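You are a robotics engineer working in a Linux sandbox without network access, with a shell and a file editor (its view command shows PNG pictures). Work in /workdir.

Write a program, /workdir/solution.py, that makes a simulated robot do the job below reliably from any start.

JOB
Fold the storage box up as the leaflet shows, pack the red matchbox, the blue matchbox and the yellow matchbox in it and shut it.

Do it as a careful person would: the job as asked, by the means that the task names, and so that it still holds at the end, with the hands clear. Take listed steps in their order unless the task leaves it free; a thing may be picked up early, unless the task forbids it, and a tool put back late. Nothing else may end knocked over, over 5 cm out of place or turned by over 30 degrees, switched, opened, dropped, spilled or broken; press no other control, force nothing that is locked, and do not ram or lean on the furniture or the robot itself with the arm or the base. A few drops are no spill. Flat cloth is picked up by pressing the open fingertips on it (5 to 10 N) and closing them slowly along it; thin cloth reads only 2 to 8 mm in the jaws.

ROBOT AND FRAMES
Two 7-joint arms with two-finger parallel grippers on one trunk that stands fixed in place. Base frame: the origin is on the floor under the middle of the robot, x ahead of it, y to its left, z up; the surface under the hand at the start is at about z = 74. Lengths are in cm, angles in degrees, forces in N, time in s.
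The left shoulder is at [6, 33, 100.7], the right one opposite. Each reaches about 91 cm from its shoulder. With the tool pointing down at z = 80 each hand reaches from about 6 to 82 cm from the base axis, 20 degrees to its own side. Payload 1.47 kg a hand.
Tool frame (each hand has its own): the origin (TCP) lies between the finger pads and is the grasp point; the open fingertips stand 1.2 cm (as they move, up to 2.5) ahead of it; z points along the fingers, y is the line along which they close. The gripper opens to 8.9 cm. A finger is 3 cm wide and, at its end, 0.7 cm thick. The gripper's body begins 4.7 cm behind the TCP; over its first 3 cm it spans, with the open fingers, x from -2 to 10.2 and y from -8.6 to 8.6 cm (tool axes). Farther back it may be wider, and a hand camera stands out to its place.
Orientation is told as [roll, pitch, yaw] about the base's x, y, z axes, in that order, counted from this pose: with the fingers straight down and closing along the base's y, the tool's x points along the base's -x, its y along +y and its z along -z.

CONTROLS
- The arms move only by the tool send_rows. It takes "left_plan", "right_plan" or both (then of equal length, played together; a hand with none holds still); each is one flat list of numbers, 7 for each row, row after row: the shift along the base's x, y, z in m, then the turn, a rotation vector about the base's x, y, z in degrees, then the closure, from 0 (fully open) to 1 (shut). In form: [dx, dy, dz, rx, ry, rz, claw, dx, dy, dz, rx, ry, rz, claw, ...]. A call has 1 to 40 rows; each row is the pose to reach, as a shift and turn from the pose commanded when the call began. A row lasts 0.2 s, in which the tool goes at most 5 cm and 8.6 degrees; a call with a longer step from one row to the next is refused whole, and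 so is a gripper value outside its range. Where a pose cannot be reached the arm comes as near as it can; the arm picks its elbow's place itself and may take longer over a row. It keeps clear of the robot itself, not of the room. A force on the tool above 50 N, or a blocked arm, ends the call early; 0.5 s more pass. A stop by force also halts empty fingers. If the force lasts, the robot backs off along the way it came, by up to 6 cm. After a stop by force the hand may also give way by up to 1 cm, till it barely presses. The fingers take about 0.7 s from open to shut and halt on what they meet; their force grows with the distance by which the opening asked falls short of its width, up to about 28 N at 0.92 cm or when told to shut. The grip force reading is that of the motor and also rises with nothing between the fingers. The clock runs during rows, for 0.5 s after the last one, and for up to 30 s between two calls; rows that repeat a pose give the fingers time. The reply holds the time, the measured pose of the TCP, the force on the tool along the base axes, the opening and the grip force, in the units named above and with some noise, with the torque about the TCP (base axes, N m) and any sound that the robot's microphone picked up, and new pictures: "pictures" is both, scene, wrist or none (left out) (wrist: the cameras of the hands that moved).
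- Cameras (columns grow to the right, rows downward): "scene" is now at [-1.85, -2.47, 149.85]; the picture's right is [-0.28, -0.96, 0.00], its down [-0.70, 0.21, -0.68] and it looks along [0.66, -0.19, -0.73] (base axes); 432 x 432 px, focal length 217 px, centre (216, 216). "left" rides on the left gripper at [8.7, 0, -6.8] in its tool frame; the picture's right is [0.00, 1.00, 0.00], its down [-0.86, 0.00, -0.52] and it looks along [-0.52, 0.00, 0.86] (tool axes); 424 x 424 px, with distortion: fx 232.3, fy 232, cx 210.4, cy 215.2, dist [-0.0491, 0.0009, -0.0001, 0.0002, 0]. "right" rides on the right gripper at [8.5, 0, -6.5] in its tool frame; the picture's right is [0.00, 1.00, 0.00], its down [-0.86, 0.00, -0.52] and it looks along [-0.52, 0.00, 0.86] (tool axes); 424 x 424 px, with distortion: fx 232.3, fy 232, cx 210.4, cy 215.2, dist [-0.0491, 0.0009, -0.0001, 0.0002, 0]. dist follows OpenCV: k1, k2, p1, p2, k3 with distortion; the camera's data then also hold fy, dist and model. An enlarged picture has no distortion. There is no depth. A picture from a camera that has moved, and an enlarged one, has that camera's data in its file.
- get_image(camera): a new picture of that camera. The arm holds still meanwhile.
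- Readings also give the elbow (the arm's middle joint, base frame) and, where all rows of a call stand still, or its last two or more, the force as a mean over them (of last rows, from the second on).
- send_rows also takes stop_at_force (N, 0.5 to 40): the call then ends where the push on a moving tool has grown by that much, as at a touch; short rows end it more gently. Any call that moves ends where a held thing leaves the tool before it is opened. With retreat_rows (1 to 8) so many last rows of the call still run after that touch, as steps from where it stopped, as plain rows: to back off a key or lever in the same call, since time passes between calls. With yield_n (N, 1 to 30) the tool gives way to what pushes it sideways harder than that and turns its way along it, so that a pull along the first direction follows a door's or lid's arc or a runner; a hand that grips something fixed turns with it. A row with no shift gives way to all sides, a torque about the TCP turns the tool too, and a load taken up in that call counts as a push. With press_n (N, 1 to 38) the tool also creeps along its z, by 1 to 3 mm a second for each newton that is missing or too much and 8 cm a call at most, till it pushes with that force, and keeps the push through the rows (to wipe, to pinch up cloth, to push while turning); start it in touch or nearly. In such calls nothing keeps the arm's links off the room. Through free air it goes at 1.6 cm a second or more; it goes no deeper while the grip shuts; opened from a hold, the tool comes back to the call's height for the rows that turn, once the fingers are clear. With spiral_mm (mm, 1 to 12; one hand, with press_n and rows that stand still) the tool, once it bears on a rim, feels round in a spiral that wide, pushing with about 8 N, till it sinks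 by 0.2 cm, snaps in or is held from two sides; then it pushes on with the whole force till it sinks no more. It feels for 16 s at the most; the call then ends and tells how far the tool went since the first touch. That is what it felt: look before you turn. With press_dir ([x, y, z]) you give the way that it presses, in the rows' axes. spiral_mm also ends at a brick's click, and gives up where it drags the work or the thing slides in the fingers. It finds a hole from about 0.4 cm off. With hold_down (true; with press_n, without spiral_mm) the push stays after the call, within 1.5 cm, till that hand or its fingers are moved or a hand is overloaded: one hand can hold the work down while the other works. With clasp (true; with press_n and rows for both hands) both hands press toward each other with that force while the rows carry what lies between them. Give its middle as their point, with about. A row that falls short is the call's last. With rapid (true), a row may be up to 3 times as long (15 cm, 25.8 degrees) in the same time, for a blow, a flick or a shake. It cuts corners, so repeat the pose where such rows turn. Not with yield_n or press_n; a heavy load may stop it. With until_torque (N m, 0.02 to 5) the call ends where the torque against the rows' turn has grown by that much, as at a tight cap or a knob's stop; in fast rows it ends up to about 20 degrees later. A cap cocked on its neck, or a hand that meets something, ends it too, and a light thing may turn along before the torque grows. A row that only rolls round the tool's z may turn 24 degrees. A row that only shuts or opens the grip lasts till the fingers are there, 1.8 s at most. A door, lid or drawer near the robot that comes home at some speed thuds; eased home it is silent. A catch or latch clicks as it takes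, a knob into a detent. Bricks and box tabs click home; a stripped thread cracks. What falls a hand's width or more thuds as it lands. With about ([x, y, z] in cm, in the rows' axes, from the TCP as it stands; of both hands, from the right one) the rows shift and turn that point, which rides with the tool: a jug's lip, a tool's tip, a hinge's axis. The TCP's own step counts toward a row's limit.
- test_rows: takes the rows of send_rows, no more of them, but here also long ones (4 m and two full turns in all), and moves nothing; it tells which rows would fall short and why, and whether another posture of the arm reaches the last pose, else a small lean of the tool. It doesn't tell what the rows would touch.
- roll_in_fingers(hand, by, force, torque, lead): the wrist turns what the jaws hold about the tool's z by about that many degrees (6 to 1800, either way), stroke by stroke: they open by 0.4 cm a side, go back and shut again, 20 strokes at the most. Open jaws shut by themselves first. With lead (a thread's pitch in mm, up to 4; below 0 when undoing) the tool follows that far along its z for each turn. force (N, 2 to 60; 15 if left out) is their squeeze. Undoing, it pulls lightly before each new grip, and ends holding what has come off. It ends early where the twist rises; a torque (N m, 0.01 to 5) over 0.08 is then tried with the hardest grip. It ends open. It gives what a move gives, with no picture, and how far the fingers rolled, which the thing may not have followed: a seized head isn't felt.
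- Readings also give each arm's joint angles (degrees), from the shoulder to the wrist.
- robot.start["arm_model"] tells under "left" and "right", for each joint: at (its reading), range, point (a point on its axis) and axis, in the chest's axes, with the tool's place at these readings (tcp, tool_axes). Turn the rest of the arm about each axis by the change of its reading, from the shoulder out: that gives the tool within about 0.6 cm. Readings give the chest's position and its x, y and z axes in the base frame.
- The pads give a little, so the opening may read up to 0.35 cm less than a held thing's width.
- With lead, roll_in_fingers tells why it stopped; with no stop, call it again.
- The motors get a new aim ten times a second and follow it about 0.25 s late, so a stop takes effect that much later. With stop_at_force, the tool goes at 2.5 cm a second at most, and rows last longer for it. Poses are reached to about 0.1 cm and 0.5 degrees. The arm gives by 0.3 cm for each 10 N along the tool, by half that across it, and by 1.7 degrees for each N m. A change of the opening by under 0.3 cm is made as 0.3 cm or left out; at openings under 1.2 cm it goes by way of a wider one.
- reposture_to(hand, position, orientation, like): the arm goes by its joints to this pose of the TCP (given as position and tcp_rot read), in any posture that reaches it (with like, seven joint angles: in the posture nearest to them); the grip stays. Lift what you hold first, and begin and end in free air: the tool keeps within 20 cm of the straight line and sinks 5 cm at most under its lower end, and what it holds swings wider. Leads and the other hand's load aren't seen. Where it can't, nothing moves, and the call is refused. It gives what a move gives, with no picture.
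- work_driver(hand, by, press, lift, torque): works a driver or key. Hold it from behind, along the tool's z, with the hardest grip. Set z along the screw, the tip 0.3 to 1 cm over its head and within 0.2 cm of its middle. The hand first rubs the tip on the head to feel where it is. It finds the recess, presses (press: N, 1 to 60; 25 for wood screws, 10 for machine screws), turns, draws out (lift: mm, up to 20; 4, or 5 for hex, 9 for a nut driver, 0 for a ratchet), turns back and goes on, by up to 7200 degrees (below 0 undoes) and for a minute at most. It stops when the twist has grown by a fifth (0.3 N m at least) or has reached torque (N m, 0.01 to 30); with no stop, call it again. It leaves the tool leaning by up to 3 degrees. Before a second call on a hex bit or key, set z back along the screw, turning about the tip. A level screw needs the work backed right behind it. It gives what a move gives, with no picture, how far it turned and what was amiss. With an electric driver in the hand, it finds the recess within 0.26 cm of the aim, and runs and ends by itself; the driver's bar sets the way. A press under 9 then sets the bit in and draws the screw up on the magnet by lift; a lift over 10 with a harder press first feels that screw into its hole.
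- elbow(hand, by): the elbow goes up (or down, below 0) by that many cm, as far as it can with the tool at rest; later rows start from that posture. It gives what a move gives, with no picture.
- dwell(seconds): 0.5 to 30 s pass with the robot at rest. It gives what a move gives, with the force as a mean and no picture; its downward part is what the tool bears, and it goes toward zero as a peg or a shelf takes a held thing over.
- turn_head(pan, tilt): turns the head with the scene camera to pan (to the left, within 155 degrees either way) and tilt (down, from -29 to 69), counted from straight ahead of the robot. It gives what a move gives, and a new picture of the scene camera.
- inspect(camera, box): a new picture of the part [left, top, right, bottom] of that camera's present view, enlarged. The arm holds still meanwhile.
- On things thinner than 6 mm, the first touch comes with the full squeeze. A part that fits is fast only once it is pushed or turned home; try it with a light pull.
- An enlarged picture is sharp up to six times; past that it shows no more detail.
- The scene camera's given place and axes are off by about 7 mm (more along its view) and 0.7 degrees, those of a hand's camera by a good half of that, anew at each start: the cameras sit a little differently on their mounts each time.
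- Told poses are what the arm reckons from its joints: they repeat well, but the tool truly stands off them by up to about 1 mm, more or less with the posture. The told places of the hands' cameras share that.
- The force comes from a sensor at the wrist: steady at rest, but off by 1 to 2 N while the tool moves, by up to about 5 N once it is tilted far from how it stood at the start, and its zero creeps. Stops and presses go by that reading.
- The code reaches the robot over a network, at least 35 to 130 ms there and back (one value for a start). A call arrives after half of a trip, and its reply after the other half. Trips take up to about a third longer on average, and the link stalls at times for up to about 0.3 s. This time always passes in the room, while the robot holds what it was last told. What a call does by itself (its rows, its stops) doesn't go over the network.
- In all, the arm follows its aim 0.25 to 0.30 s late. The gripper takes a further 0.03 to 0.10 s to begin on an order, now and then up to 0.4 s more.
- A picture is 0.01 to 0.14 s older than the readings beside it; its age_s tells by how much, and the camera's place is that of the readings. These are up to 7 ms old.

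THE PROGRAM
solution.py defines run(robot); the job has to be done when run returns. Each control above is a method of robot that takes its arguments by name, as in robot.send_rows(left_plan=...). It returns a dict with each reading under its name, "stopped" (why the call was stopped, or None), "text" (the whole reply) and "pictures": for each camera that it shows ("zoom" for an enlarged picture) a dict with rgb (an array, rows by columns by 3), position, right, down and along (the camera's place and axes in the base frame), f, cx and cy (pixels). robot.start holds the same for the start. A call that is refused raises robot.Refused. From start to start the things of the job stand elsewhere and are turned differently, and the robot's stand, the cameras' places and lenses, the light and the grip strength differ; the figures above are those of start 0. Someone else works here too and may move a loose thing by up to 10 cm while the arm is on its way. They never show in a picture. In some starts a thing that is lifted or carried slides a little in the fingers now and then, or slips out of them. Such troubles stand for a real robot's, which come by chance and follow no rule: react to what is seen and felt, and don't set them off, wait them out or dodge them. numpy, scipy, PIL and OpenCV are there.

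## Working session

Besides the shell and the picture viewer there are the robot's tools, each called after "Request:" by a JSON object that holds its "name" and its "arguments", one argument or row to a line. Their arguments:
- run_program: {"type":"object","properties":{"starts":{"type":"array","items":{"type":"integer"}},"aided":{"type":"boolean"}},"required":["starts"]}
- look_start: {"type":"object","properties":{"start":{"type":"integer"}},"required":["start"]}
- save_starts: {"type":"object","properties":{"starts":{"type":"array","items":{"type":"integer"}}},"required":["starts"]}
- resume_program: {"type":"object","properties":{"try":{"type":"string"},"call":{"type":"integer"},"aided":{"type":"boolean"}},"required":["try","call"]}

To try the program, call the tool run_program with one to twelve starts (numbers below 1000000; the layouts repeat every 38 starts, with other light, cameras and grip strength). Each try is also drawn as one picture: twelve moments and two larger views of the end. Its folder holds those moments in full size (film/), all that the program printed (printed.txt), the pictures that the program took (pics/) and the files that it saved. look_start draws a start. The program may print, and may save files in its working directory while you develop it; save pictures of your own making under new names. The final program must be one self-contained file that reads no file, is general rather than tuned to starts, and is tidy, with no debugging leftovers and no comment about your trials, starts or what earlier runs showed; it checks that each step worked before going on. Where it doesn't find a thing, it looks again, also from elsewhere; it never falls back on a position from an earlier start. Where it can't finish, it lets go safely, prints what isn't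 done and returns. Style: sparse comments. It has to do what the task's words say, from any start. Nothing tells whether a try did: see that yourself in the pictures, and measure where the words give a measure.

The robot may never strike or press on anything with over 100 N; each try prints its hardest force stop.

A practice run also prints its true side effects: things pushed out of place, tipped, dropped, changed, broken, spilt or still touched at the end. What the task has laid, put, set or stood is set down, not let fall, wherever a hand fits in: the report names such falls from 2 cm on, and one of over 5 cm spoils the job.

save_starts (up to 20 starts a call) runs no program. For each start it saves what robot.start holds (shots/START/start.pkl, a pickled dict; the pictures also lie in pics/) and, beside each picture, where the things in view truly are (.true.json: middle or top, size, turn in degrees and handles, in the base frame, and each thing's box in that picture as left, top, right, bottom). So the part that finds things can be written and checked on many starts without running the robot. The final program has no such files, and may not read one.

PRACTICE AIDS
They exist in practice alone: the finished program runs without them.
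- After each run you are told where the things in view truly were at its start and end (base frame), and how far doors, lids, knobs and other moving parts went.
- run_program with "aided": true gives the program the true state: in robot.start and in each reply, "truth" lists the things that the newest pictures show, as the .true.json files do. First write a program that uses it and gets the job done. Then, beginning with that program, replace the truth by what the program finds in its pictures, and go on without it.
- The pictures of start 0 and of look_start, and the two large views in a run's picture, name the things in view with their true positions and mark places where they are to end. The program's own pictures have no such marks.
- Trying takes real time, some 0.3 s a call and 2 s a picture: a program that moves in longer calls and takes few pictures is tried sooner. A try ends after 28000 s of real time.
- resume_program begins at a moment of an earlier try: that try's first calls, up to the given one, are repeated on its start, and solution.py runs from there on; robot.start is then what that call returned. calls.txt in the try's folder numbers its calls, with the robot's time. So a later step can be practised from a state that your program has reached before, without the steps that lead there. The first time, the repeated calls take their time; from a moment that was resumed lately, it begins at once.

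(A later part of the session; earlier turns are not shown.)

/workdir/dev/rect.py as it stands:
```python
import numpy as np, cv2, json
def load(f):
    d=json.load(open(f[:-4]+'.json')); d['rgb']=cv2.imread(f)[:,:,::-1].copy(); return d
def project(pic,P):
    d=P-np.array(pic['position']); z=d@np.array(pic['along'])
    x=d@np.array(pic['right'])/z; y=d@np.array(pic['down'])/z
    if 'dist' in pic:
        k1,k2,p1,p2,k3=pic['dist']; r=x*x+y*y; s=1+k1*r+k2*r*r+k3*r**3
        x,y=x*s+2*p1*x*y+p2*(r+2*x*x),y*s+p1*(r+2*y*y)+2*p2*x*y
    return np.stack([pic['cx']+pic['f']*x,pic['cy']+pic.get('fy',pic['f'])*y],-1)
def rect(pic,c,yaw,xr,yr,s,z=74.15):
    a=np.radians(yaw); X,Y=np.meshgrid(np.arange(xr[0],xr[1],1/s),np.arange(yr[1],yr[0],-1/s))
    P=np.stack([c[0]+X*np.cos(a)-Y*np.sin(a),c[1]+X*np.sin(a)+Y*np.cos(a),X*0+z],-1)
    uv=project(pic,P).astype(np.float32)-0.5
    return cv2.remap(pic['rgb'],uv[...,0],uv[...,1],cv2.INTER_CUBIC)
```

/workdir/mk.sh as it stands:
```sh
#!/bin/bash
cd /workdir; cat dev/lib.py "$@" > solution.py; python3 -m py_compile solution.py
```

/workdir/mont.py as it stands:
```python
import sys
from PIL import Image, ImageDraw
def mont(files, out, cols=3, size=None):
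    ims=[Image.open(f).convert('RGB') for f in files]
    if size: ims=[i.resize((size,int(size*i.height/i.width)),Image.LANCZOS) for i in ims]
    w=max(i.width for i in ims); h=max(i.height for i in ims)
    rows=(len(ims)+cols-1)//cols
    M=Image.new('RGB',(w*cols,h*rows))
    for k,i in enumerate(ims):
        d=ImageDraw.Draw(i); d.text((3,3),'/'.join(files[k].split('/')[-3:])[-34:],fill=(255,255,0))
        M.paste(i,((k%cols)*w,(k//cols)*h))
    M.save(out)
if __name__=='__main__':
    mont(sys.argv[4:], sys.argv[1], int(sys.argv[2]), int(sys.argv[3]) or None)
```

View /workdir/tmp/m.png

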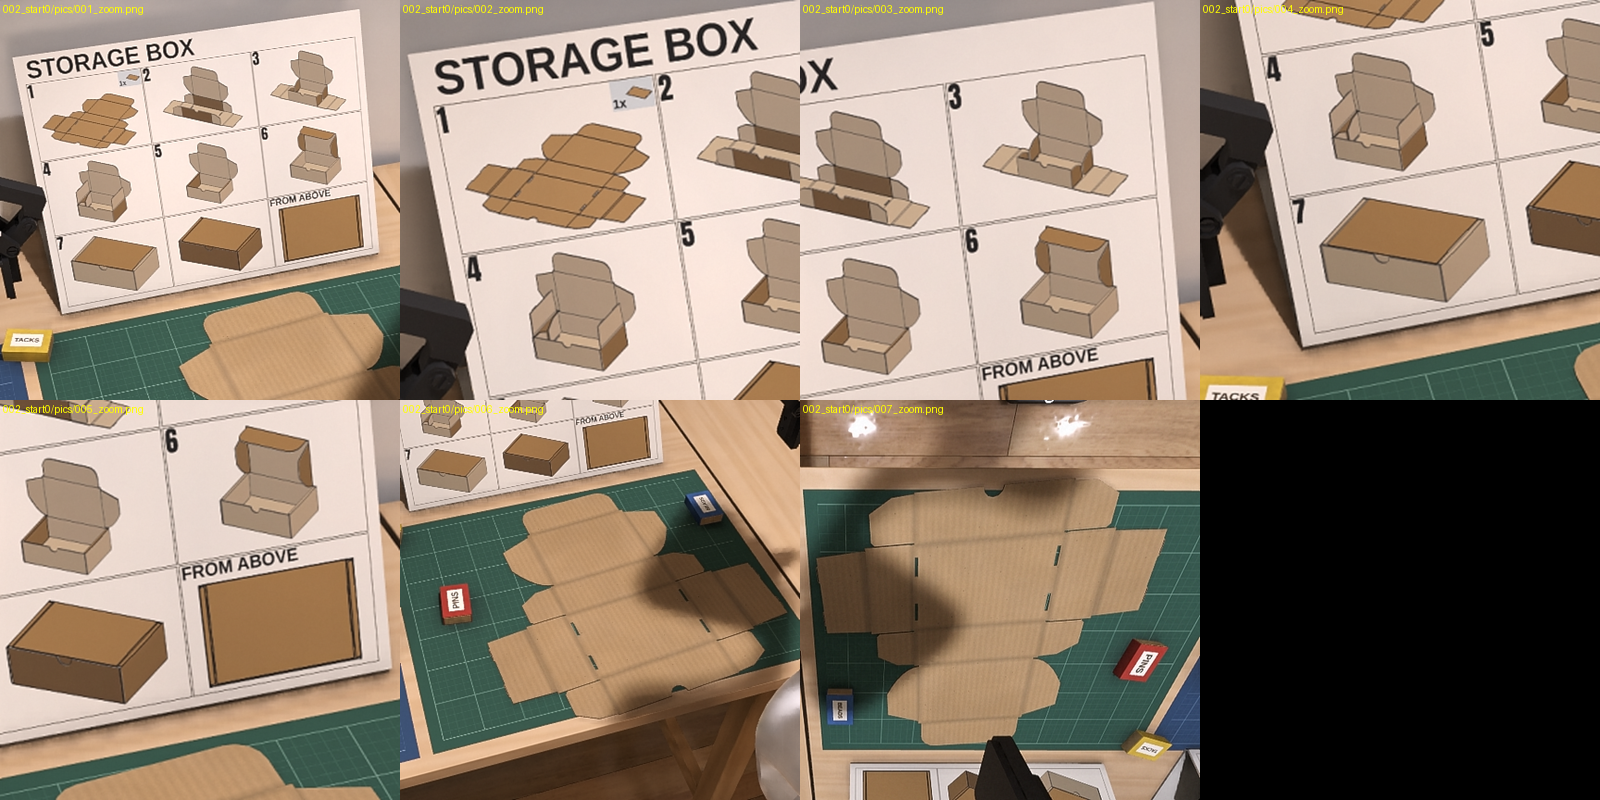

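```bash
cd /workdir && cat > dev/cal1.py <<'E'
import sys; sys.path.insert(0,'dev')
from rect import *
from scipy.optimize import least_squares
from scipy.spatial.transform import Rotation as Rot
np.set_printoptions(precision=3, suppress=True, linewidth=200)
P=[load(f'runs/015_start0/pics/{n:03d}_right.png') for n in (6,10,13,17,20)]
def fix(p,x):
    A=np.array([p['right'],p['down'],p['along']]).T
    q=dict(p); q['position']=np.array(p['position'])+A@x[:3]
    A=A@Rot.from_rotvec(np.radians(x[3:6])).as_matrix()
    q['right'],q['down'],q['along']=A.T
    return q
for p in P:
    f=p['rgb'].astype(np.float32)
    d=(f[...,0]-f[...,1])/(f.sum(2)+10)
    m=np.ones(d.shape,np.float32); m[255:,:135]=0; m[255:,280:]=0; m[380:]=0; m[:3]=0; m[:,:3]=0; m[:,-3:]=0
    p['d']=np.clip((d+0.12)/0.19,0,1); p['m']=m
def rs(p,key,c,yaw,xr,yr,s,z=74.17):
    q=dict(p); q['rgb']=p[key]; return rect(q,c,yaw,xr,yr,s,z)
x=np.zeros(6)
c=(48.3,-33.9)
for sig in (4,2,1):
    for p in P: p['b']=cv2.GaussianBlur(p['d'],(0,0),sig)
    M=[rs(fix(p,x),'m',c,-85,(-21,21),(-9,27),4)>0.99 for p in P]
    def res(x):
        I=[rs(fix(p,x),'b',c,-85,(-21,21),(-9,27),4) for p in P]
        return np.concatenate([(I[i]-I[j])[M[i]&M[j]] for i in range(5) for j in range(i)]+[x*0.05])
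    def jac(x):
        return np.array([(res(x+e*0.05)-res(x-e*0.05))/0.1 for e in np.eye(6)]).T
    r=least_squares(res,x,jac,loss='soft_l1',f_scale=0.1,max_nfev=15); x=r.x; print(sig,x,r.cost)
np.save('tmp/cal0.npy',x)
s=25
I=[rs(fix(p,x),'rgb',c,-85,(-21,21),(-12,28),s).astype(float) for p in P]; M=[np.clip(rs(fix(p,x),'m',c,-85,(-21,21),(-12,28),s),0,1)[...,None] for p in P]
A=sum(i*m for i,m in zip(I,M))/(sum(M)+1e-6)
cv2.imwrite('tmp/r.png',A[:,:,::-1].astype(np.uint8))
E
python dev/cal1.py
```

```text
4 [ 0.222 -0.333 -1.327  0.333  0.006 -0.248] 24.545296762269864
2 [ 0.22  -0.326 -1.314  0.341  0.011 -0.248] 35.087267810595364
1 [ 0.22  -0.326 -1.314  0.341  0.011 -0.248] 43.67716187809888
```

View /workdir/tmp/r.png

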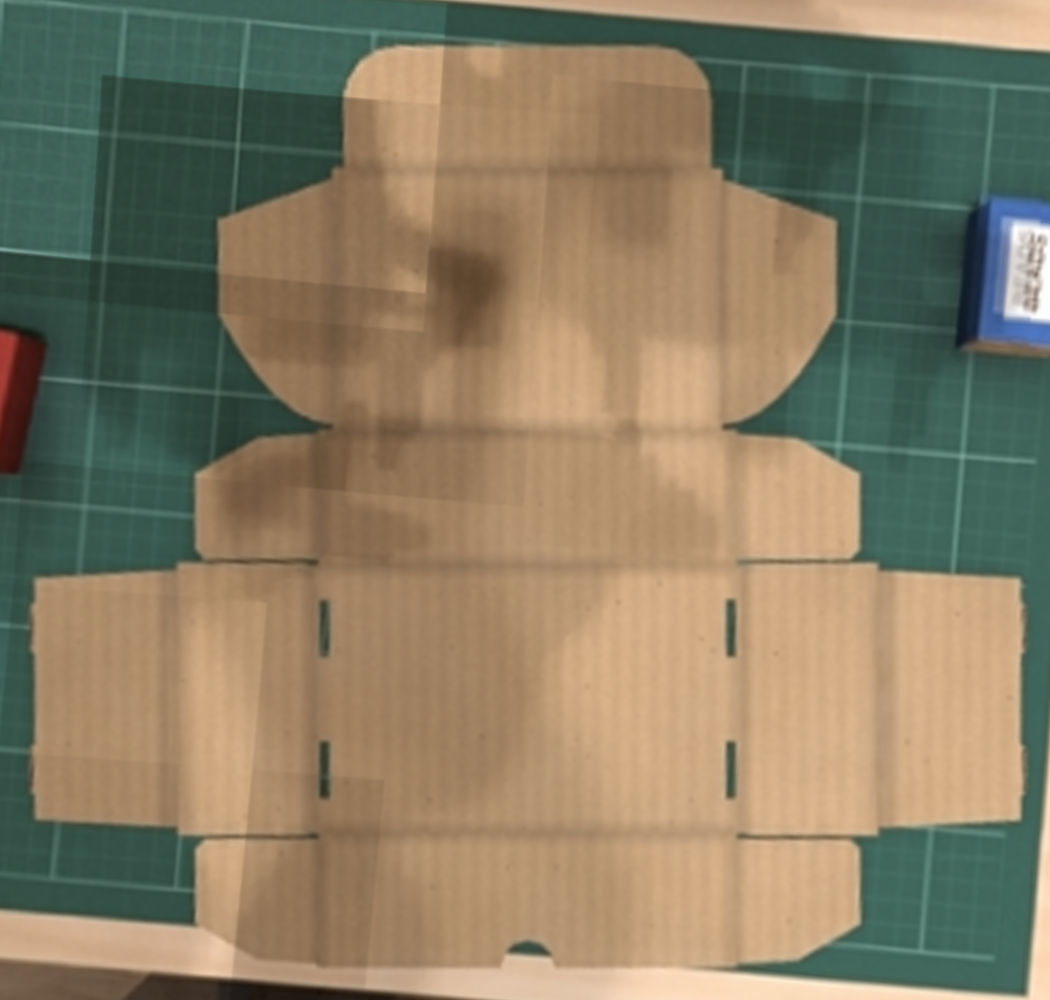

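```bash
cd /workdir && python - <<'E'
import json,pickle,numpy as np
for s in range(20):
    T={}
    for c in ('scene','left','right'):
        for t in json.load(open(f'shots/{s}/pics/000_{c}.true.json'))['things']: T[t['name']]=t
    g=T.get('glue pot'); b=T.get('storage box')
    print(s, g and (round(g['centre'][0]-21.5,1), g['centre'][1]), 'box rel', g and np.round([b['centre'][0]-g['centre'][0]+21.5,b['centre'][1]-g['centre'][1]+1.5],1), b['yaw'], [ (n.split()[0],T[n]['centre'][:2]) for n in T if 'drawer' in n], [n for n in T if not n.startswith('storage') and 'matchbox' not in n and 'drawer' not in n and 'glue' not in n and 'brush' not in n])
S=pickle.load(open('shots/0/start.pkl','rb'))
print(S.keys()); print(json.dumps(S['arm_model']))
E
```

```text
0 (37.0, 1.5) box rel [ 11.3 -33.9] -85.0 [('yellow', [51.0, 10.5]), ('red', [64.5, 10.0])] []
1 (47.0, 1.5) box rel [ 10.8 -24.7] -113.0 [('yellow', [61.0, 10.5])] []
2 None box rel None -87.0 [] ['short edging strip', 'long edging strip', 'little chest']
3 (27.0, 6.5) box rel [ 15.8 -23.4] -124.0 [('yellow', [41.0, 15.5]), ('red', [54.5, 15.0])] []
4 (47.0, 1.5) box rel [ 16.  -24.2] -58.0 [('yellow', [61.0, 10.5])] []
5 (47.0, 6.5) box rel [ 13.3 -30.3] -76.0 [('yellow', [61.0, 15.5])] []
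6 (37.0, 6.5) box rel [ 14.4 -30.6] -118.0 [('yellow', [51.0, 15.5]), ('red', [64.5, 15.0])] []
7 None box rel None -109.0 [('yellow', [56.0, 15.5])] ['short edging strip', 'long edging strip', 'little chest']
8 (27.0, 6.5) box rel [ 14.8 -33.1] -97.0 [('yellow', [41.0, 15.5])] []
9 None box rel None -82.0 [('yellow', [56.0, 10.5])] []
10 (37.0, 6.5) box rel [ 13.8 -31.6] -113.0 [('yellow', [51.0, 15.5]), ('red', [64.5, 15.0])] []
11 (37.0, 6.5) box rel [ 15.6 -34.1] -83.0 [('yellow', [51.0, 15.5])] []
12 (47.0, 6.5) box rel [ 14.6 -36. ] -59.0 [('yellow', [61.0, 15.5])] []
13 (42.0, 6.5) box rel [ 14.4 -34.2] -58.0 [('yellow', [56.0, 15.5]), ('red', [69.5, 15.0])] []
14 (27.0, 6.5) box rel [ 11.8 -19.5] -90.0 [('yellow', [41.0, 15.5])] []
15 (22.0, 1.5) box rel [ 10.5 -21.2] -96.0 [('yellow', [36.0, 10.5])] []
16 (42.0, 1.5) box rel [ 12.5 -29.5] -71.0 [('yellow', [56.0, 10.5]), ('red', [69.5, 10.0])] []
17 (42.0, 1.5) box rel [  9.3 -27.1] -94.0 [('yellow', [56.0, 10.5])] []
18 None box rel None -51.0 [] ['short edging strip', 'long edging strip', 'little chest']
19 (37.0, 1.5) box rel [ 14.3 -32.8] -65.0 [('yellow', [51.0, 10.5])] []
dict_keys(['stopped', 'text', 't', 'left_position', 'left_tcp_rot', 'left_wrist_force', 'left_wrist_torque', 'left_grip_width', 'left_grasp_force', 'left_joint angles', 'left_elbow', 'right_position', 'right_tcp_rot', 'right_wrist_force', 'right_wrist_torque', 'right_grip_width', 'right_grasp_force', 'right_joint angles', 'right_elbow', 'chest position', 'chest axes', 'head pan, tilt', 'pictures', 'arm_model'])
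{"left": {"at": [15.87, 15.08, 22.11, 85.64, -5.68, 80.51, -141.8], "range": [[-175.0, 175.0], [-116.0, 118.0], [-175.0, 175.0], [-3.0, 181.0], [-175.0, 175.0], [-95.0, 178.0], [-175.0, 175.0]], "point": [[6.0, 33.0, 0.0], [6.0, 33.0, 0.0], [13.33, 30.91, 28.29], [17.31, 27.73, 27.02], [45.32, 6.63, 28.91], [45.32, 6.63, 28.91], [51.27, 1.94, 19.19]], "axis": [[0.0, 0.0, -1.0], [0.2735, 0.9619, 0.0], [-0.2503, 0.0712, -0.9655], [0.603, 0.7917, -0.0979], [-0.7743, 0.6104, 0.167], [0.619, 0.7854, -0.0003], [0.0019, -0.0011, 1.0]], "slides": [false, false, false, false, false, false, false], "tcp": [51.24, 1.95, 4.21], "tool_axes": [[-1.0, 0.0008, 0.0019], [0.0008, 1.0, 0.0011], [-0.0019, 0.0011, -1.0]]}, "right": {"at": [-77.84, -18.53, 47.09, 112.29, 13.63, 80.81, 145.51], "range": [[-175.0, 175.0], [-116.0, 118.0], [-175.0, 175.0], [-3.0, 181.0], [-175.0, 175.0], [-95.0, 178.0], [-175.0, 175.0]], "point": [[6.0, -33.0, 0.0], [6.0, -33.0, 0.0], [4.04, -23.9, 27.78], [8.51, -26.4, 28.92], [38.41, -44.72, 30.89], [38.41, -44.72, 30.89], [44.67, -49.02, 21.19]], "axis": [[0.0, 0.0, 1.0], [0.9776, 0.2107, 0.0], [-0.067, 0.3107, 0.9482], [0.5192, 0.8223, -0.2328], [0.8137, -0.5589, -0.1595], [0.5662, 0.8243, -0.0002], [0.0001, -0.0002, -1.0]], "slides": [false, false, false, false, false, false, false], "tcp": [44.67, -49.02, 6.21], "tool_axes": [[-1.0, -0.0001, -0.0001], [-0.0001, 1.0, -0.0002], [0.0001, -0.0002, -1.0]]}}
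```

```bash
cd /workdir && cp dev/lib.py dev/lib_old.py && cat > dev/lib.py <<'E'
import numpy as np, cv2, json, pickle
from scipy.spatial.transform import Rotation as Rot
np.set_printoptions(precision=2, suppress=True, linewidth=200)
DOWN = np.diag([-1., 1., -1.])
OPEN = 8.88
HAND = {1: 'right', -1: 'left'}
def V(*a): return np.array(a, float)
def turn(v): return Rot.from_rotvec(np.radians(v)).as_matrix()
def rotvec(R): return np.degrees(Rot.from_matrix(R).as_rotvec())
def rz(a): return turn([0, 0, a])
def sin(a): return np.sin(np.radians(a))
def cos(a): return np.cos(np.radians(a))
norm = np.linalg.norm
def tip_ahead(w): return np.sqrt(5.5 ** 2 - (w / 2 - 0.86) ** 2) - 2.97
def tool_axes(q): return turn([-q[4], q[3], 0]) @ rz(q[5]) @ DOWN
def tool_pose(q):
    R = tool_axes(q)
    return q[:3] - R[:, 2] * tip_ahead(q[6]), R

class Frame:
    def __init__(s, x, y, turned, z=74.0): s.o, s.turned = V(x, y, z), turned; s.R = rz(turned - 90)
    def at(s, *p): return s.o + s.R @ V(*p)
    def q(s, p, lean=(0, 0), yaw=0, w=0):
        return V(*s.at(*p), *(s.R[:2, :2] @ V(*lean)), yaw + s.turned, w)
def but(q, p=None, d=(0, 0, 0), w=None):
    q = q.copy()
    if p is not None: q[:3] = p
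    q[:3] += d
    if w is not None: q[6] = w
    return q

class Rig:
    def __init__(s, robot):
        s.robot = robot; s.truth = {}; s.note(robot.start); s.q = {}; s.cmd = {}
        for h in HAND.values():
            p, R = s.measured(h); z = -R[:, 2]
            a = np.cross([0, 0, 1], z); a = a / max(norm(a), 1e-9) * np.degrees(np.arccos(np.clip(z[2], -1, 1)))
            Y = turn(-a) @ R @ DOWN
            yaw = (np.degrees(np.arctan2(Y[1, 0], Y[0, 0])) + 35) % 360 - 35
            w = s.width(h); w = OPEN if w > 8.7 else 0 if w < 0.7 else w
            s.q[h] = V(*(p - z * tip_ahead(w)), a[1], -a[0], yaw, w); s.cmd[h] = (p, R)
    def note(s, r):
        if 'left_position' in r: s.last = r
        for t in r.get('truth', []) or []: s.truth[t['name']] = t
        return r
    def measured(s, h):
        return V(*s.last[h + '_position']), Rot.from_euler('xyz', s.last[h + '_tcp_rot'], degrees=True).as_matrix() @ DOWN
    def width(s, h): return s.last[h + '_grip_width']
    def force(s, h): return V(*s.last[h + '_wrist_force'])
    def tip(s, h):
        p, R = s.measured(h)
        return p + R[:, 2] * tip_ahead(s.width(h))
    def rows(s, paths, v, w):
        rows = {h: [] for h in paths}; cur = {h: s.q[h] for h in paths}
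        for k in range(max(map(len, paths.values()))):
            to = {h: p[min(k, len(p) - 1)] for h, p in paths.items()}
            n = 1
            for h in paths:
                P = [tool_pose(cur[h] + (to[h] - cur[h]) * f) for f in np.linspace(0, 1, 9)]
                for a, b in zip(P, P[1:]):
                    n = max(n, 8 * norm(b[0] - a[0]) / v, 8 * norm(rotvec(b[1] @ a[1].T)) / w)
                n = max(n, abs(to[h][6] - cur[h][6]) / 2.5)
            n = int(np.ceil(n - 1e-6))
            for h in paths: rows[h] += [cur[h] + (to[h] - cur[h]) * j / n for j in range(1, n + 1)]
            cur = to
        return rows
    def plan(s, h, rows):
        p0, R0 = s.cmd[h]; out = []
        for q in rows:
            p, R = tool_pose(q)
            out += [*((p - p0) / 100), *rotvec(R @ R0.T), np.clip(1 - q[6] / OPEN, 0, 1)]
        return [float(x) for x in out]
    def move(s, paths, v=4.0, w=7.5, wait=0, **kw):
        rows = s.rows(paths, v, w)
        for h in rows: rows[h] += [rows[h][-1]] * wait
        for a in range(0, len(next(iter(rows.values()))), 40):
            r = s.note(s.robot.send_rows(**{h + '_plan': s.plan(h, rows[h][a:a + 40]) for h in rows}, **kw))
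            for h in rows:
                s.q[h] = rows[h][a:a + 40][-1]; s.cmd[h] = tool_pose(s.q[h])
                p, R = s.measured(h); e = norm(p - s.cmd[h][0]); ea = norm(rotvec(R @ s.cmd[h][1].T))
                if r['stopped'] or 'press_n' in kw or (norm(s.force(h)) < 4 and (e > 0.15 or ea > 1)) or 'out of reach' in r['text']:
                    if not r['stopped'] and 'press_n' not in kw and (e > 0.6 or ea > 2): print('  SHORT', h, round(e, 2), round(ea, 1), extra(r))
                    s.cmd[h] = (p, R); s.q[h] = but(s.q[h], s.tip(h))
            if r['stopped']:
                if 'stop_at_force' not in kw: print('  STOP', extra(r))
                break
        return r
    def go(s, h, *path, **kw): return s.move({h: path}, **kw)
    def by(s, h, d=(0, 0, 0), width=None, **kw): return s.go(h, but(s.q[h], d=d, w=width), **kw)

KNOWN = ('t:', 'left_', 'right_', 'chest', 'head pan')
def extra(r): return " ".join(l.replace("the force on the tool changed by as much as was asked; the commanded pose now lies on the row's line, as far along as the tool got", "touch") for l in r["text"].split("\n") if not l.startswith(KNOWN) and "joints allow" not in l)[:260]
def angles(r):
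    return ' '.join(sorted('%s=%.0f' % (''.join(w[0] for w in t['name'][12:].split()).upper(), t['now']) for t in r.get('truth', []) if 'now' in t and t['name'].startswith('storage box') and abs(t['now']) > 0.5))
def true_frame(b):
    t = b.truth['storage box']; return Frame(t['centre'][0], t['centre'][1], t['yaw'] + 90)
SCENE = dict(position=V(-1.85, -2.47, 149.85), right=V(-0.2831, -0.9591, 0.0), down=V(-0.7001, 0.2067, -0.6835), along=V(0.6555, -0.1935, -0.73), f=217.3, cx=216, cy=216)
def snap(b, c=None, half=45):
    pic = b.robot.start.get('pictures', {}).get('scene', SCENE); pic = {k: np.array(v) for k, v in pic.items()}
    c = true_frame(b).o + V(2, 0, 3) if c is None else c
    d = c - pic['position']; z = d @ pic['along']
    u, v = pic['cx'] + pic['f'] * (d @ pic['right']) / z, pic['cy'] + pic['f'] * (d @ pic['down']) / z
    return b.note(b.robot.inspect(camera='scene', box=[int(u - half), int(v - half), int(u - half) + 2 * half, int(v - half) + 2 * half]))
def rep(b, h, tag='', F=None):
    t = b.truth['storage box']; F = F or true_frame(b)
    print('%s %s tip%s F%s w%.2f | %s %s %s | %s %s' % (tag, h[0], (F.R.T @ (b.tip(h) - F.o)).round(1), (F.R.T @ b.force(h)).round(1), b.width(h), t['centre'], t['yaw'], t['tilt'], angles(b.last), extra(b.last)))
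def test(b, h, qs):
    r = b.robot.test_rows(**{h + '_plan': b.plan(h, qs)})
    return r['text']
E
cat > dev/e10.py <<'E'
def run(robot):
    b = Rig(robot)
    b.move({'left': [V(35, 15, 92, 0, 0, 90, 0)], 'right': [V(45, -45, 95, 0, 0, 90, 0)]})
    for edge in (22, 27, 47):
      for y in (-15, -22):
        F = Frame(edge + 7.5, y, 0)
        for lean in ((0, -30), (-20, -30), (-30, -30), (0, -45)):
            qs = [F.q(p, lean, 90) for p in ((-3, -13, 8), (-3, -11, -2), (-3, -9.5, -1.5), (-3, -6, 4), (-3, -2.5, 3.5))]
            print(edge, y, lean, test(b, 'left', qs)[:230].replace('\n', ' '))
        print(edge, y, 'hold', test(b, 'right', [F.q((4, 1.5, 10), (20, 10), 90), F.q((4, 1.5, 0), (20, 10), 90)])[:200].replace('\n', ' '))
E
./mk.sh dev/e10.py
```

```text
(no output)
```

Request:
{"name": "run_program", "arguments": {
  "starts": [0],
  "aided": true
}}

```text
start 0: the program ran to its end; ended at 5 s after 31 calls; force stops 0; side effects: none; picture: runs/016_start0/film.png
truly, at the start (base frame, cm): storage box middle [48.3, -33.9, 74.1], turned -85.0 degrees; red matchbox middle [58.5, -11.3, 74.8], turned -7.0 degrees; storage box inside top [48.7, -33.9, 74.2], turned -85.0 degrees; blue matchbox middle [66.4, -51.8, 74.8], turned -1.0 degrees; yellow matchbox middle [74.0, -3.6, 74.8], turned -108.0 degrees; short paste brush middle [59.4, 1.5, 83.6], turned -90.0 degrees; yellow little drawer middle [51.0, 10.5, 79.2], turned 0.0 degrees; glue pot middle [58.5, 1.5, 77.3], turned -90.0 degrees; red little drawer middle [64.5, 10.0, 79.2], turned -86.0 degrees; storage box right wall top middle [49.5, -48.1, 74.1], turned to 0.0 degrees (shut 90.0, open 0.0); storage box right front ear middle [41.4, -45.2, 74.1],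 turned to -0.0 degrees (shut 90.0, open 0.0); storage box right inner wall middle [49.8, -51.0, 74.1], turned to 0.0 degrees (shut 90.0, open 0.0); storage box right outer wall middle [49.3, -45.2, 74.1], turned to -0.0 degrees (shut 90.0, open 0.0); storage box right back ear middle [57.1, -43.9, 74.1], turned to 0.0 degrees (shut 90.0, open 0.0); storage box front wall middle [40.3, -34.6, 74.1], turned to 0.0 degrees (shut 90.0, open 0.0); storage box left inner wall middle [46.9, -16.9, 74.1], turned to 0.0 degrees (shut 90.0, open 0.0)
truly, at the end (base frame, cm): storage box middle [48.3, -33.9, 74.1], turned -85.0 degrees; red matchbox middle [58.5, -11.3, 74.8], turned -7.0 degrees; storage box inside top [48.7, -33.9, 74.2], turned -85.0 degrees; blue matchbox middle [66.4, -51.8, 74.8], turned -1.0 degrees; yellow matchbox middle [74.0, -3.6, 74.8], turned -108.0 degrees; yellow little drawer middle [51.0, 10.5, 79.2], turned 0.0 degrees; storage box right front ear middle [41.4, -45.2, 74.1], turned to -0.0 degrees (shut 90.0, open 0.0); storage box right outer wall middle [49.3, -45.2, 74.1], turned to -0.0 degrees (shut 90.0, open 0.0); storage box right wall top middle [49.5, -48.1, 74.1], turned to 0.0 degrees (shut 90.0, open 0.0); storage box right inner wall middle [49.8, -51.0, 74.1], turned to 0.0 degrees (shut 90.0, open 0.0); storage box front wall middle [40.3, -34.6, 74.1], turned to 0.0 degrees (shut 90.0, open 0.0); storage box right back ear middle [57.1, -43.9, 74.1], turned to 0.0 degrees (shut 90.0, open 0.0); storage box back wall middle [56.3, -33.2, 74.1], turned to -0.0 degrees (shut 90.0, open 0.0); short paste brush middle [59.4, 1.5, 83.6], turned -90.0 degrees; storage box right lid wing middle [65.2, -42.3, 74.1], turned to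 0.0 degrees (shut 90.0, open 0.0); little chest middle [59.5, 25.7, 78.4], turned -90.0 degrees
truly, parts that move: storage box right wall top turns from 90 (shut) to 0 (open) degrees: 0 at the start, 0 to 0 on the way, 0 at the end; storage box right front ear turns from 90 (shut) to 0 (open) degrees: -0 at the start, -0 to -0 on the way, -0 at the end; storage box right inner wall turns from 90 (shut) to 0 (open) degrees: 0 at the start, 0 to 0 on the way, 0 at the end; storage box right outer wall turns from 90 (shut) to 0 (open) degrees: -0 at the start, -0 to -0 on the way, -0 at the end; storage box right back ear turns from 90 (shut) to 0 (open) degrees: 0 at the start, 0 to 0 on the way, 0 at the end; storage box front wall turns from 90 (shut) to 0 (open) degrees: 0 at the start, 0 to 0 on the way, 0 at the end; storage box left inner wall turns from 90 (shut) to 0 (open) degrees: 0 at the start, 0 to 0 on the way, 0 at the end; storage box back wall turns from 90 (shut) to 0 (open) degrees: -0 at the start, -0 to -0 on the way, -0 at the end
by 2.5 cm and 0.0 degrees; another posture of the arm reaches the last pose)
22 -15 hold every row is in reach
22 -22 (0, -30) left hand would fall short: row 1, 2, 3 (row 1: the arm would meet the robot's body; short by 1.8 cm and 1.0 degrees; another posture of the arm reaches the last pose)
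22 -22 (-20, -30) left hand would fall short: row 2 (row 2: the arm would meet the robot's body; short by 2.1 cm and 0.0 degrees; another posture of the arm reaches the last pose)
22 -22 (-30, -30) left hand would fall short: row 2, 3, 4, 5 (row 2: the arm would meet the robot's body; short by 2.3 cm and 0.0 degrees; another posture of the arm reaches the last pose)
22 -22 (0, -45) left hand would fall short: row 1, 2, 3, 4, 5 (row 1: the arm would meet the robot's body; short by 1.6 cm and 2.0 degrees; another posture of the arm reaches the last pose)
22 -22 hold every row is in reach
27 -15 (0, -30) every row is in reach
27 -15 (-20, -30) left hand would fall short: row 4, 5 (row 4: the arm would meet the robot's body; short by 4.3 cm and 0.0 degrees; another posture of the arm reaches the last pose)
27 -15 (-30, -30) left hand would fall short: row 2 (row 2: the arm would meet the robot's body; short by 0.6 cm and 0.0 degrees; another posture of the arm reaches the last pose)
27 -15 (0, -45) left hand would fall short: row 2, 3 (row 2: the arm would meet the robot's body; short by 1.7 cm and 0.0 degrees; another posture of the arm reaches the last pose)
27 -15 hold every row is in reach
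27 -22 (0, -30) left hand would fall short: row 1, 2, 4 (row 1: the arm would meet the other arm; short by 2.9 cm and 2.0 degrees; another posture of the arm reaches the last pose)
27 -22 (-20, -30) every row is in reach
27 -22 (-30, -30) left hand would fall short: row 2 (row 2: the arm would meet the robot's body; short by 0.6 cm and 0.0 degrees; another posture of the arm reaches the last pose)
27 -22 (0, -45) left hand would fall short: row 2, 3 (row 2: the arm would meet the robot's body; short by 1.7 cm and 0.0 degrees; another posture of the arm reaches the last pose)
27 -22 hold every row is in reach
47 -15 (0, -30) every row is in reach
47 -15 (-20, -30) every row is in reach
47 -15 (-30, -30) every row is in reach
47 -15 (0, -45) every row is in reach
47 -15 hold every row is in reach
47 -22 (0, -30) every row is in reach
47 -22 (-20, -30) every row is in reach
47 -22 (-30, -30) every row is in reach
47 -22 (0, -45) every row is in reach
47 -22 hold every row is in reach
```

```bash
cd /workdir && head -5 runs/016_start0/printed.txt; ls runs/016_start0/film; python mont.py tmp/m.png 2 640 $(ls runs/016_start0/film/* | tail -3) shots/15/pics/000_scene.png
```

```text
22 -15 (0, -30) left hand would fall short: row 2 (row 2: the arm would meet the robot's body; short by 1.8 cm and 0.0 degrees; another posture of the arm reaches the last pose)
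22 -15 (-20, -30) left hand would fall short: row 2 (row 2: the arm would meet the robot's body; short by 2.1 cm and 0.0 degrees; another posture of the arm reaches the last pose)
22 -15 (-30, -30) left hand would fall short: row 2, 3 (row 2: the arm would meet the robot's body; short by 2.3 cm and 0.0 degrees; another posture of the arm reaches the last pose)
22 -15 (0, -45) left hand would fall short: row 2, 3 (row 2: the arm would meet the robot's body; short by 2.5 cm and 0.0 degrees; another posture of the arm reaches the last pose)
22 -15 hold every row is in reach
00_0s.png
01_0s.png
02_0s.png
03_5s.png
04_5s.png
05_5s.png
06_5s.png
07_5s.png
08_5s.png
09_5s.png
10_5s.png
11_5s.png
```

View /workdir/tmp/m.png

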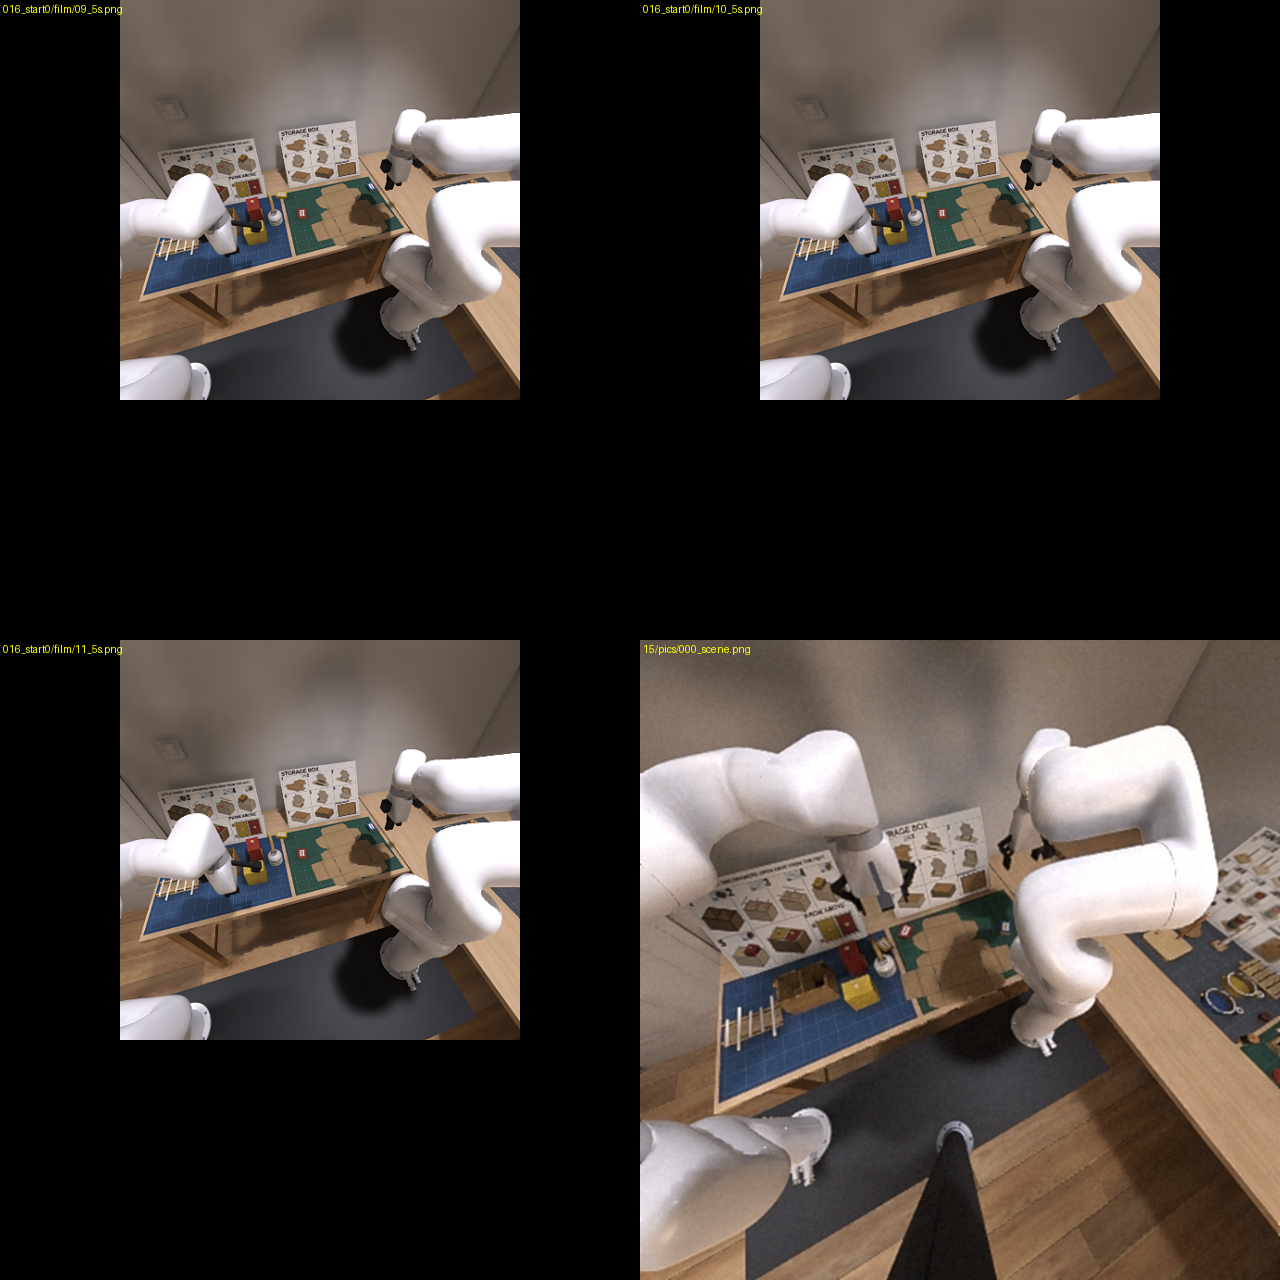

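```bash
cd /workdir && cat > dev/e10.py <<'E'
def finger(F, p, lean, yaw, w, side):
    q = F.q(p, lean, yaw, w)
    y = tool_axes(q)[:, 1]; y = y * np.sign(y @ (F.R @ V(*side)))
    return but(q, d=-y * w / 2)
def run(robot):
    b = Rig(robot)
    b.move({'left': [V(35, 15, 92, 0, 0, 270, OPEN)], 'right': [V(45, -45, 95, 0, 0, 90, 0)]})
    F = Frame(0, -15, 0)
    for w in (OPEN, 3):
      for lean in ((0, -25), (0, -35), (0, -45)):
        out = []
        for z in (-2.0, -1.3):
            xs = np.arange(28, 16, -1.0)
            qs = [finger(F, (0, 29, 6), lean, 270, w, (0, -1, 0))] + [finger(F, (0, x, z), lean, 270, w, (0, -1, 0)) for x in xs]
            t = test(b, 'left', qs)
            import re
            m = re.search(r'short: row (\d+)', t)
            out.append((z, 'all' if not m else xs[max(int(m.group(1)) - 2, 0)] + 1, t[t.find('(') + 7:][:40]))
        print(w, lean, out)
E
./mk.sh dev/e10.py
```

```text
(no output)
```

Request:
{"name": "resume_program", "arguments": {
  "try": "010_start0",
  "call": 16,
  "aided": true
}}

```text
start 0: the program ran to its end; ended at 34 s after 13 calls; force stops 0; side effects: none; picture: runs/017_start0/film.png
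truly, at the start (base frame, cm): storage box middle [48.3, -33.9, 74.1], turned -85.0 degrees; red matchbox middle [58.5, -11.3, 74.8], turned -7.0 degrees; storage box inside top [48.7, -33.9, 74.2], turned -85.0 degrees; blue matchbox middle [66.4, -51.8, 74.8], turned -1.0 degrees; yellow matchbox middle [74.0, -3.6, 74.8], turned -108.0 degrees; short paste brush middle [59.4, 1.5, 83.6], turned -90.0 degrees; yellow little drawer middle [51.0, 10.5, 79.2], turned 0.0 degrees; glue pot middle [58.5, 1.5, 77.3], turned -90.0 degrees; red little drawer middle [64.5, 10.0, 79.2], turned -86.0 degrees; storage box right wall top middle [49.5, -48.1, 74.1], turned to 0.0 degrees (shut 90.0, open 0.0); storage box right front ear middle [41.4, -45.2, 74.1], turned to -0.0 degrees (shut 90.0, open 0.0); storage box right inner wall middle [49.8, -51.0, 74.1], turned to 0.0 degrees (shut 90.0, open 0.0); storage box right outer wall middle [49.3, -45.2, 74.1], turned to -0.0 degrees (shut 90.0, open 0.0); storage box right back ear middle [57.1, -43.9, 74.1], turned to 0.0 degrees (shut 90.0, open 0.0); storage box front wall middle [40.3, -34.6, 74.1], turned to 0.0 degrees (shut 90.0, open 0.0); storage box left inner wall middle [46.9, -16.9, 74.1], turned to 0.0 degrees (shut 90.0, open 0.0)
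truly, at the end (base frame, cm): storage box middle [43.4, -26.2, 74.1], turned -89.0 degrees; red matchbox middle [58.5, -11.3, 74.8], turned -7.0 degrees; storage box inside top [43.8, -26.2, 74.2], turned -89.0 degrees; blue matchbox middle [66.4, -51.8, 74.8], turned -1.0 degrees; yellow matchbox middle [74.0, -3.6, 74.8], turned -108.0 degrees; yellow little drawer middle [51.0, 10.5, 79.2], turned 0.0 degrees; storage box right inner wall middle [43.6, -43.3, 74.1], turned to -0.0 degrees (shut 90.0, open 0.0); storage box right wall top middle [43.6, -40.4, 74.1], turned to -0.0 degrees (shut 90.0, open 0.0); storage box right outer wall middle [43.5, -37.5, 74.1], turned to 0.1 degrees (shut 90.0, open 0.0); storage box right back ear middle [51.4, -36.8, 74.1], turned to 0.0 degrees (shut 90.0, open 0.0); storage box right front ear middle [35.7, -37.0, 74.1], turned to 0.0 degrees (shut 90.0, open 0.0); storage box right lid wing middle [59.7, -35.7, 74.1], turned to 0.3 degrees (shut 90.0, open 0.0); short paste brush middle [59.4, 1.5, 83.6], turned -90.0 degrees; little chest middle [59.5, 25.7, 78.4], turned -90.0 degrees; storage box back wall middle [51.5, -26.1, 74.1], turned to 0.0 degrees (shut 90.0, open 0.0); storage box front wall middle [35.4, -26.3, 74.1], turned to 0.1 degrees (shut 90.0, open 0.0)
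truly, parts that move: storage box right wall top turns from 90 (shut) to 0 (open) degrees: 0 at the start, 0 to 0 on the way, -0 at the end; storage box right front ear turns from 90 (shut) to 0 (open) degrees: -0 at the start, -0 to -0 on the way, 0 at the end; storage box right inner wall turns from 90 (shut) to 0 (open) degrees: 0 at the start, 0 to 0 on the way, -0 at the end; storage box right outer wall turns from 90 (shut) to 0 (open) degrees: -0 at the start, -0 to 0.1 on the way, 0.1 at the end; storage box right back ear turns from 90 (shut) to 0 (open) degrees: 0 at the start, 0 to 0 on the way, 0 at the end; storage box front wall turns from 90 (shut) to 0 (open) degrees: 0 at the start, 0 to 0.1 on the way, 0.1 at the end; storage box left inner wall turns from 90 (shut) to 0 (open) degrees: 0 at the start, 0 to 0 on the way, 0 at the end; storage box right lid wing turns from 90 (shut) to 0 (open) degrees: 0.3 at the start, 0.3 to 0.3 on the way, 0.3 at the end
8.88 (0, -25) [(-2.0, np.float64(19.0), ": the arm would meet the robot's body; s"), (-1.3, np.float64(19.0), ": the arm would meet the robot's body; s")]
8.88 (0, -35) [(-2.0, np.float64(25.0), " the arm would meet the robot's body; sh"), (-1.3, np.float64(25.0), " the arm would meet the robot's body; sh")]
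8.88 (0, -45) [(-2.0, np.float64(29.0), " the arm would meet the robot's body; sh"), (-1.3, np.float64(29.0), " the arm would meet the robot's body; sh")]
3 (0, -25) [(-2.0, np.float64(22.0), " the arm would meet the robot's body; sh"), (-1.3, np.float64(22.0), " the arm would meet the robot's body; sh")]
3 (0, -35) [(-2.0, np.float64(28.0), " the arm would meet the robot's body; sh"), (-1.3, np.float64(28.0), " the arm would meet the robot's body; sh")]
3 (0, -45) [(-2.0, np.float64(29.0), " the arm would meet the robot's body; sh"), (-1.3, np.float64(29.0), " the arm would meet the robot's body; sh")]
```

```bash
cd /workdir && cat >> dev/lib.py <<'E'
def finger(F, p, lean, yaw, w, side):
    """pose that puts the tip of the finger on the given side at p"""
    q = F.q(p, lean, yaw, w)
    y = tool_axes(q)[:, 1]
    return but(q, d=-y * np.sign(y @ (F.R @ V(*side))) * w / 2)
def press(b, h, q, n, gap=1.0):
    b.go(h, but(q, d=(0, 0, 5)), but(q, d=(0, 0, gap)))
    b.by(h, (0, 0, -gap - 0.8), v=0.3, stop_at_force=2)
    b.by(h, press_n=n, hold_down=True, press_dir=[0, 0, -1], wait=2)
E
cat > dev/steps.py <<'E'
FRONT, WALL = -5.35, 5.35
GRIP = 3.8
def outward(s): return 180 - 90 * s
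def grip_pose(F, s, w=0, tilt=0, up=0):
    return F.q((s * GRIP, FRONT + 2 * sin(tilt), 2 * cos(tilt) + 0.1 + up), (0, tilt), outward(s), w)
def front_wall(b, F):
    lam = 27
    def pad(a, s, out=0, w=OPEN):
        l = min(lam, 90 - a)
        return finger(F, (-GRIP, FRONT - 0.1 - 5.25 * cos(a) + s * sin(l) - out, 0.1 + 5.3 * sin(a) - s * cos(l)), (0, -l), 270, w, (0, -1, 0))
    hold = F.q((5.5, 1.5, 0.6), (22, 8), 90)
    b.move({'left': [but(pad(0, -3, 0.9), d=(0, 0, 14))], 'right': [but(hold, d=(0, 0, 10))]})
    press(b, 'right', hold, 15); rep(b, 'right', 'hold')
    b.go('left', pad(0, -3, 0.9), pad(0, 2.2, 0.9), v=2); rep(b, 'left', 'in')
    b.go('left', pad(0, 2.2, -0.8), v=0.3, stop_at_force=2); rep(b, 'left', 'touch')
    for a in (10, 20, 40, 63, 90):
        b.go('left', pad(a, 2.2 + a / 82), v=1); rep(b, 'left', a)
    b.go('left', *[pad(90, 3.3, w=w) for w in np.linspace(OPEN, 0, 8)], wait=3); rep(b, 'left', 'pinch')
    b.by('right', (1, 0, 5)); snap(b)
    b.go('left', grip_pose(F, -1, up=0.1), grip_pose(F, -1, tilt=23, up=0.1), grip_pose(F, -1, tilt=46, up=0.1), w=5); rep(b, 'left', 'over')
    b.robot.dwell(seconds=8); snap(b)
    b.go('left', grip_pose(F, -1, tilt=23, up=0.1), grip_pose(F, -1)); rep(b, 'left', 'back')
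def crease_back(b, F):
    press(b, 'right', F.q((6, 8.6, 0.6), (22, 10), 90), 5); rep(b, 'right', 'hold')
    def arc(be):
        t = be * 0.6
        return F.q((-GRIP, 5.35 - 10.7 * cos(be) + 2 * sin(t), 0.1 + 10.7 * sin(be) + 2 * cos(t)), (0, t), 270)
    b.go('left', *[arc(x) for x in (10, 20, 30)], v=1.5); rep(b, 'left', 30)
    b.go('left', *[arc(x) for x in (40, 50, 60)], v=1.5, wait=10); snap(b); rep(b, 'left', 60)
    b.go('right', F.q((10, 10, 6), (22, 10), 90), F.q((24, 14, 10), (30, 0), 0)); rep(b, 'left', 'free')
    b.go('left', *[arc(x) for x in (50, 40, 30, 20, 10, 0)], v=1.5); snap(b); rep(b, 'left', 'down')
    b.by('left', width=4, wait=3); rep(b, 'left', 'open')
    b.by('left', (0, 0, 8)); snap(b); rep(b, 'left', 'up')
E
cat > mk.sh <<'E'
#!/bin/sh
cat dev/lib.py dev/steps.py "$1" > solution.py
E
cat > dev/e11.py <<'E'
def run(robot):
    b = Rig(robot); F = true_frame(b)
    front_wall(b, F)
    crease_back(b, F)
E
./mk.sh dev/e11.py
```

```text
(no output)
```

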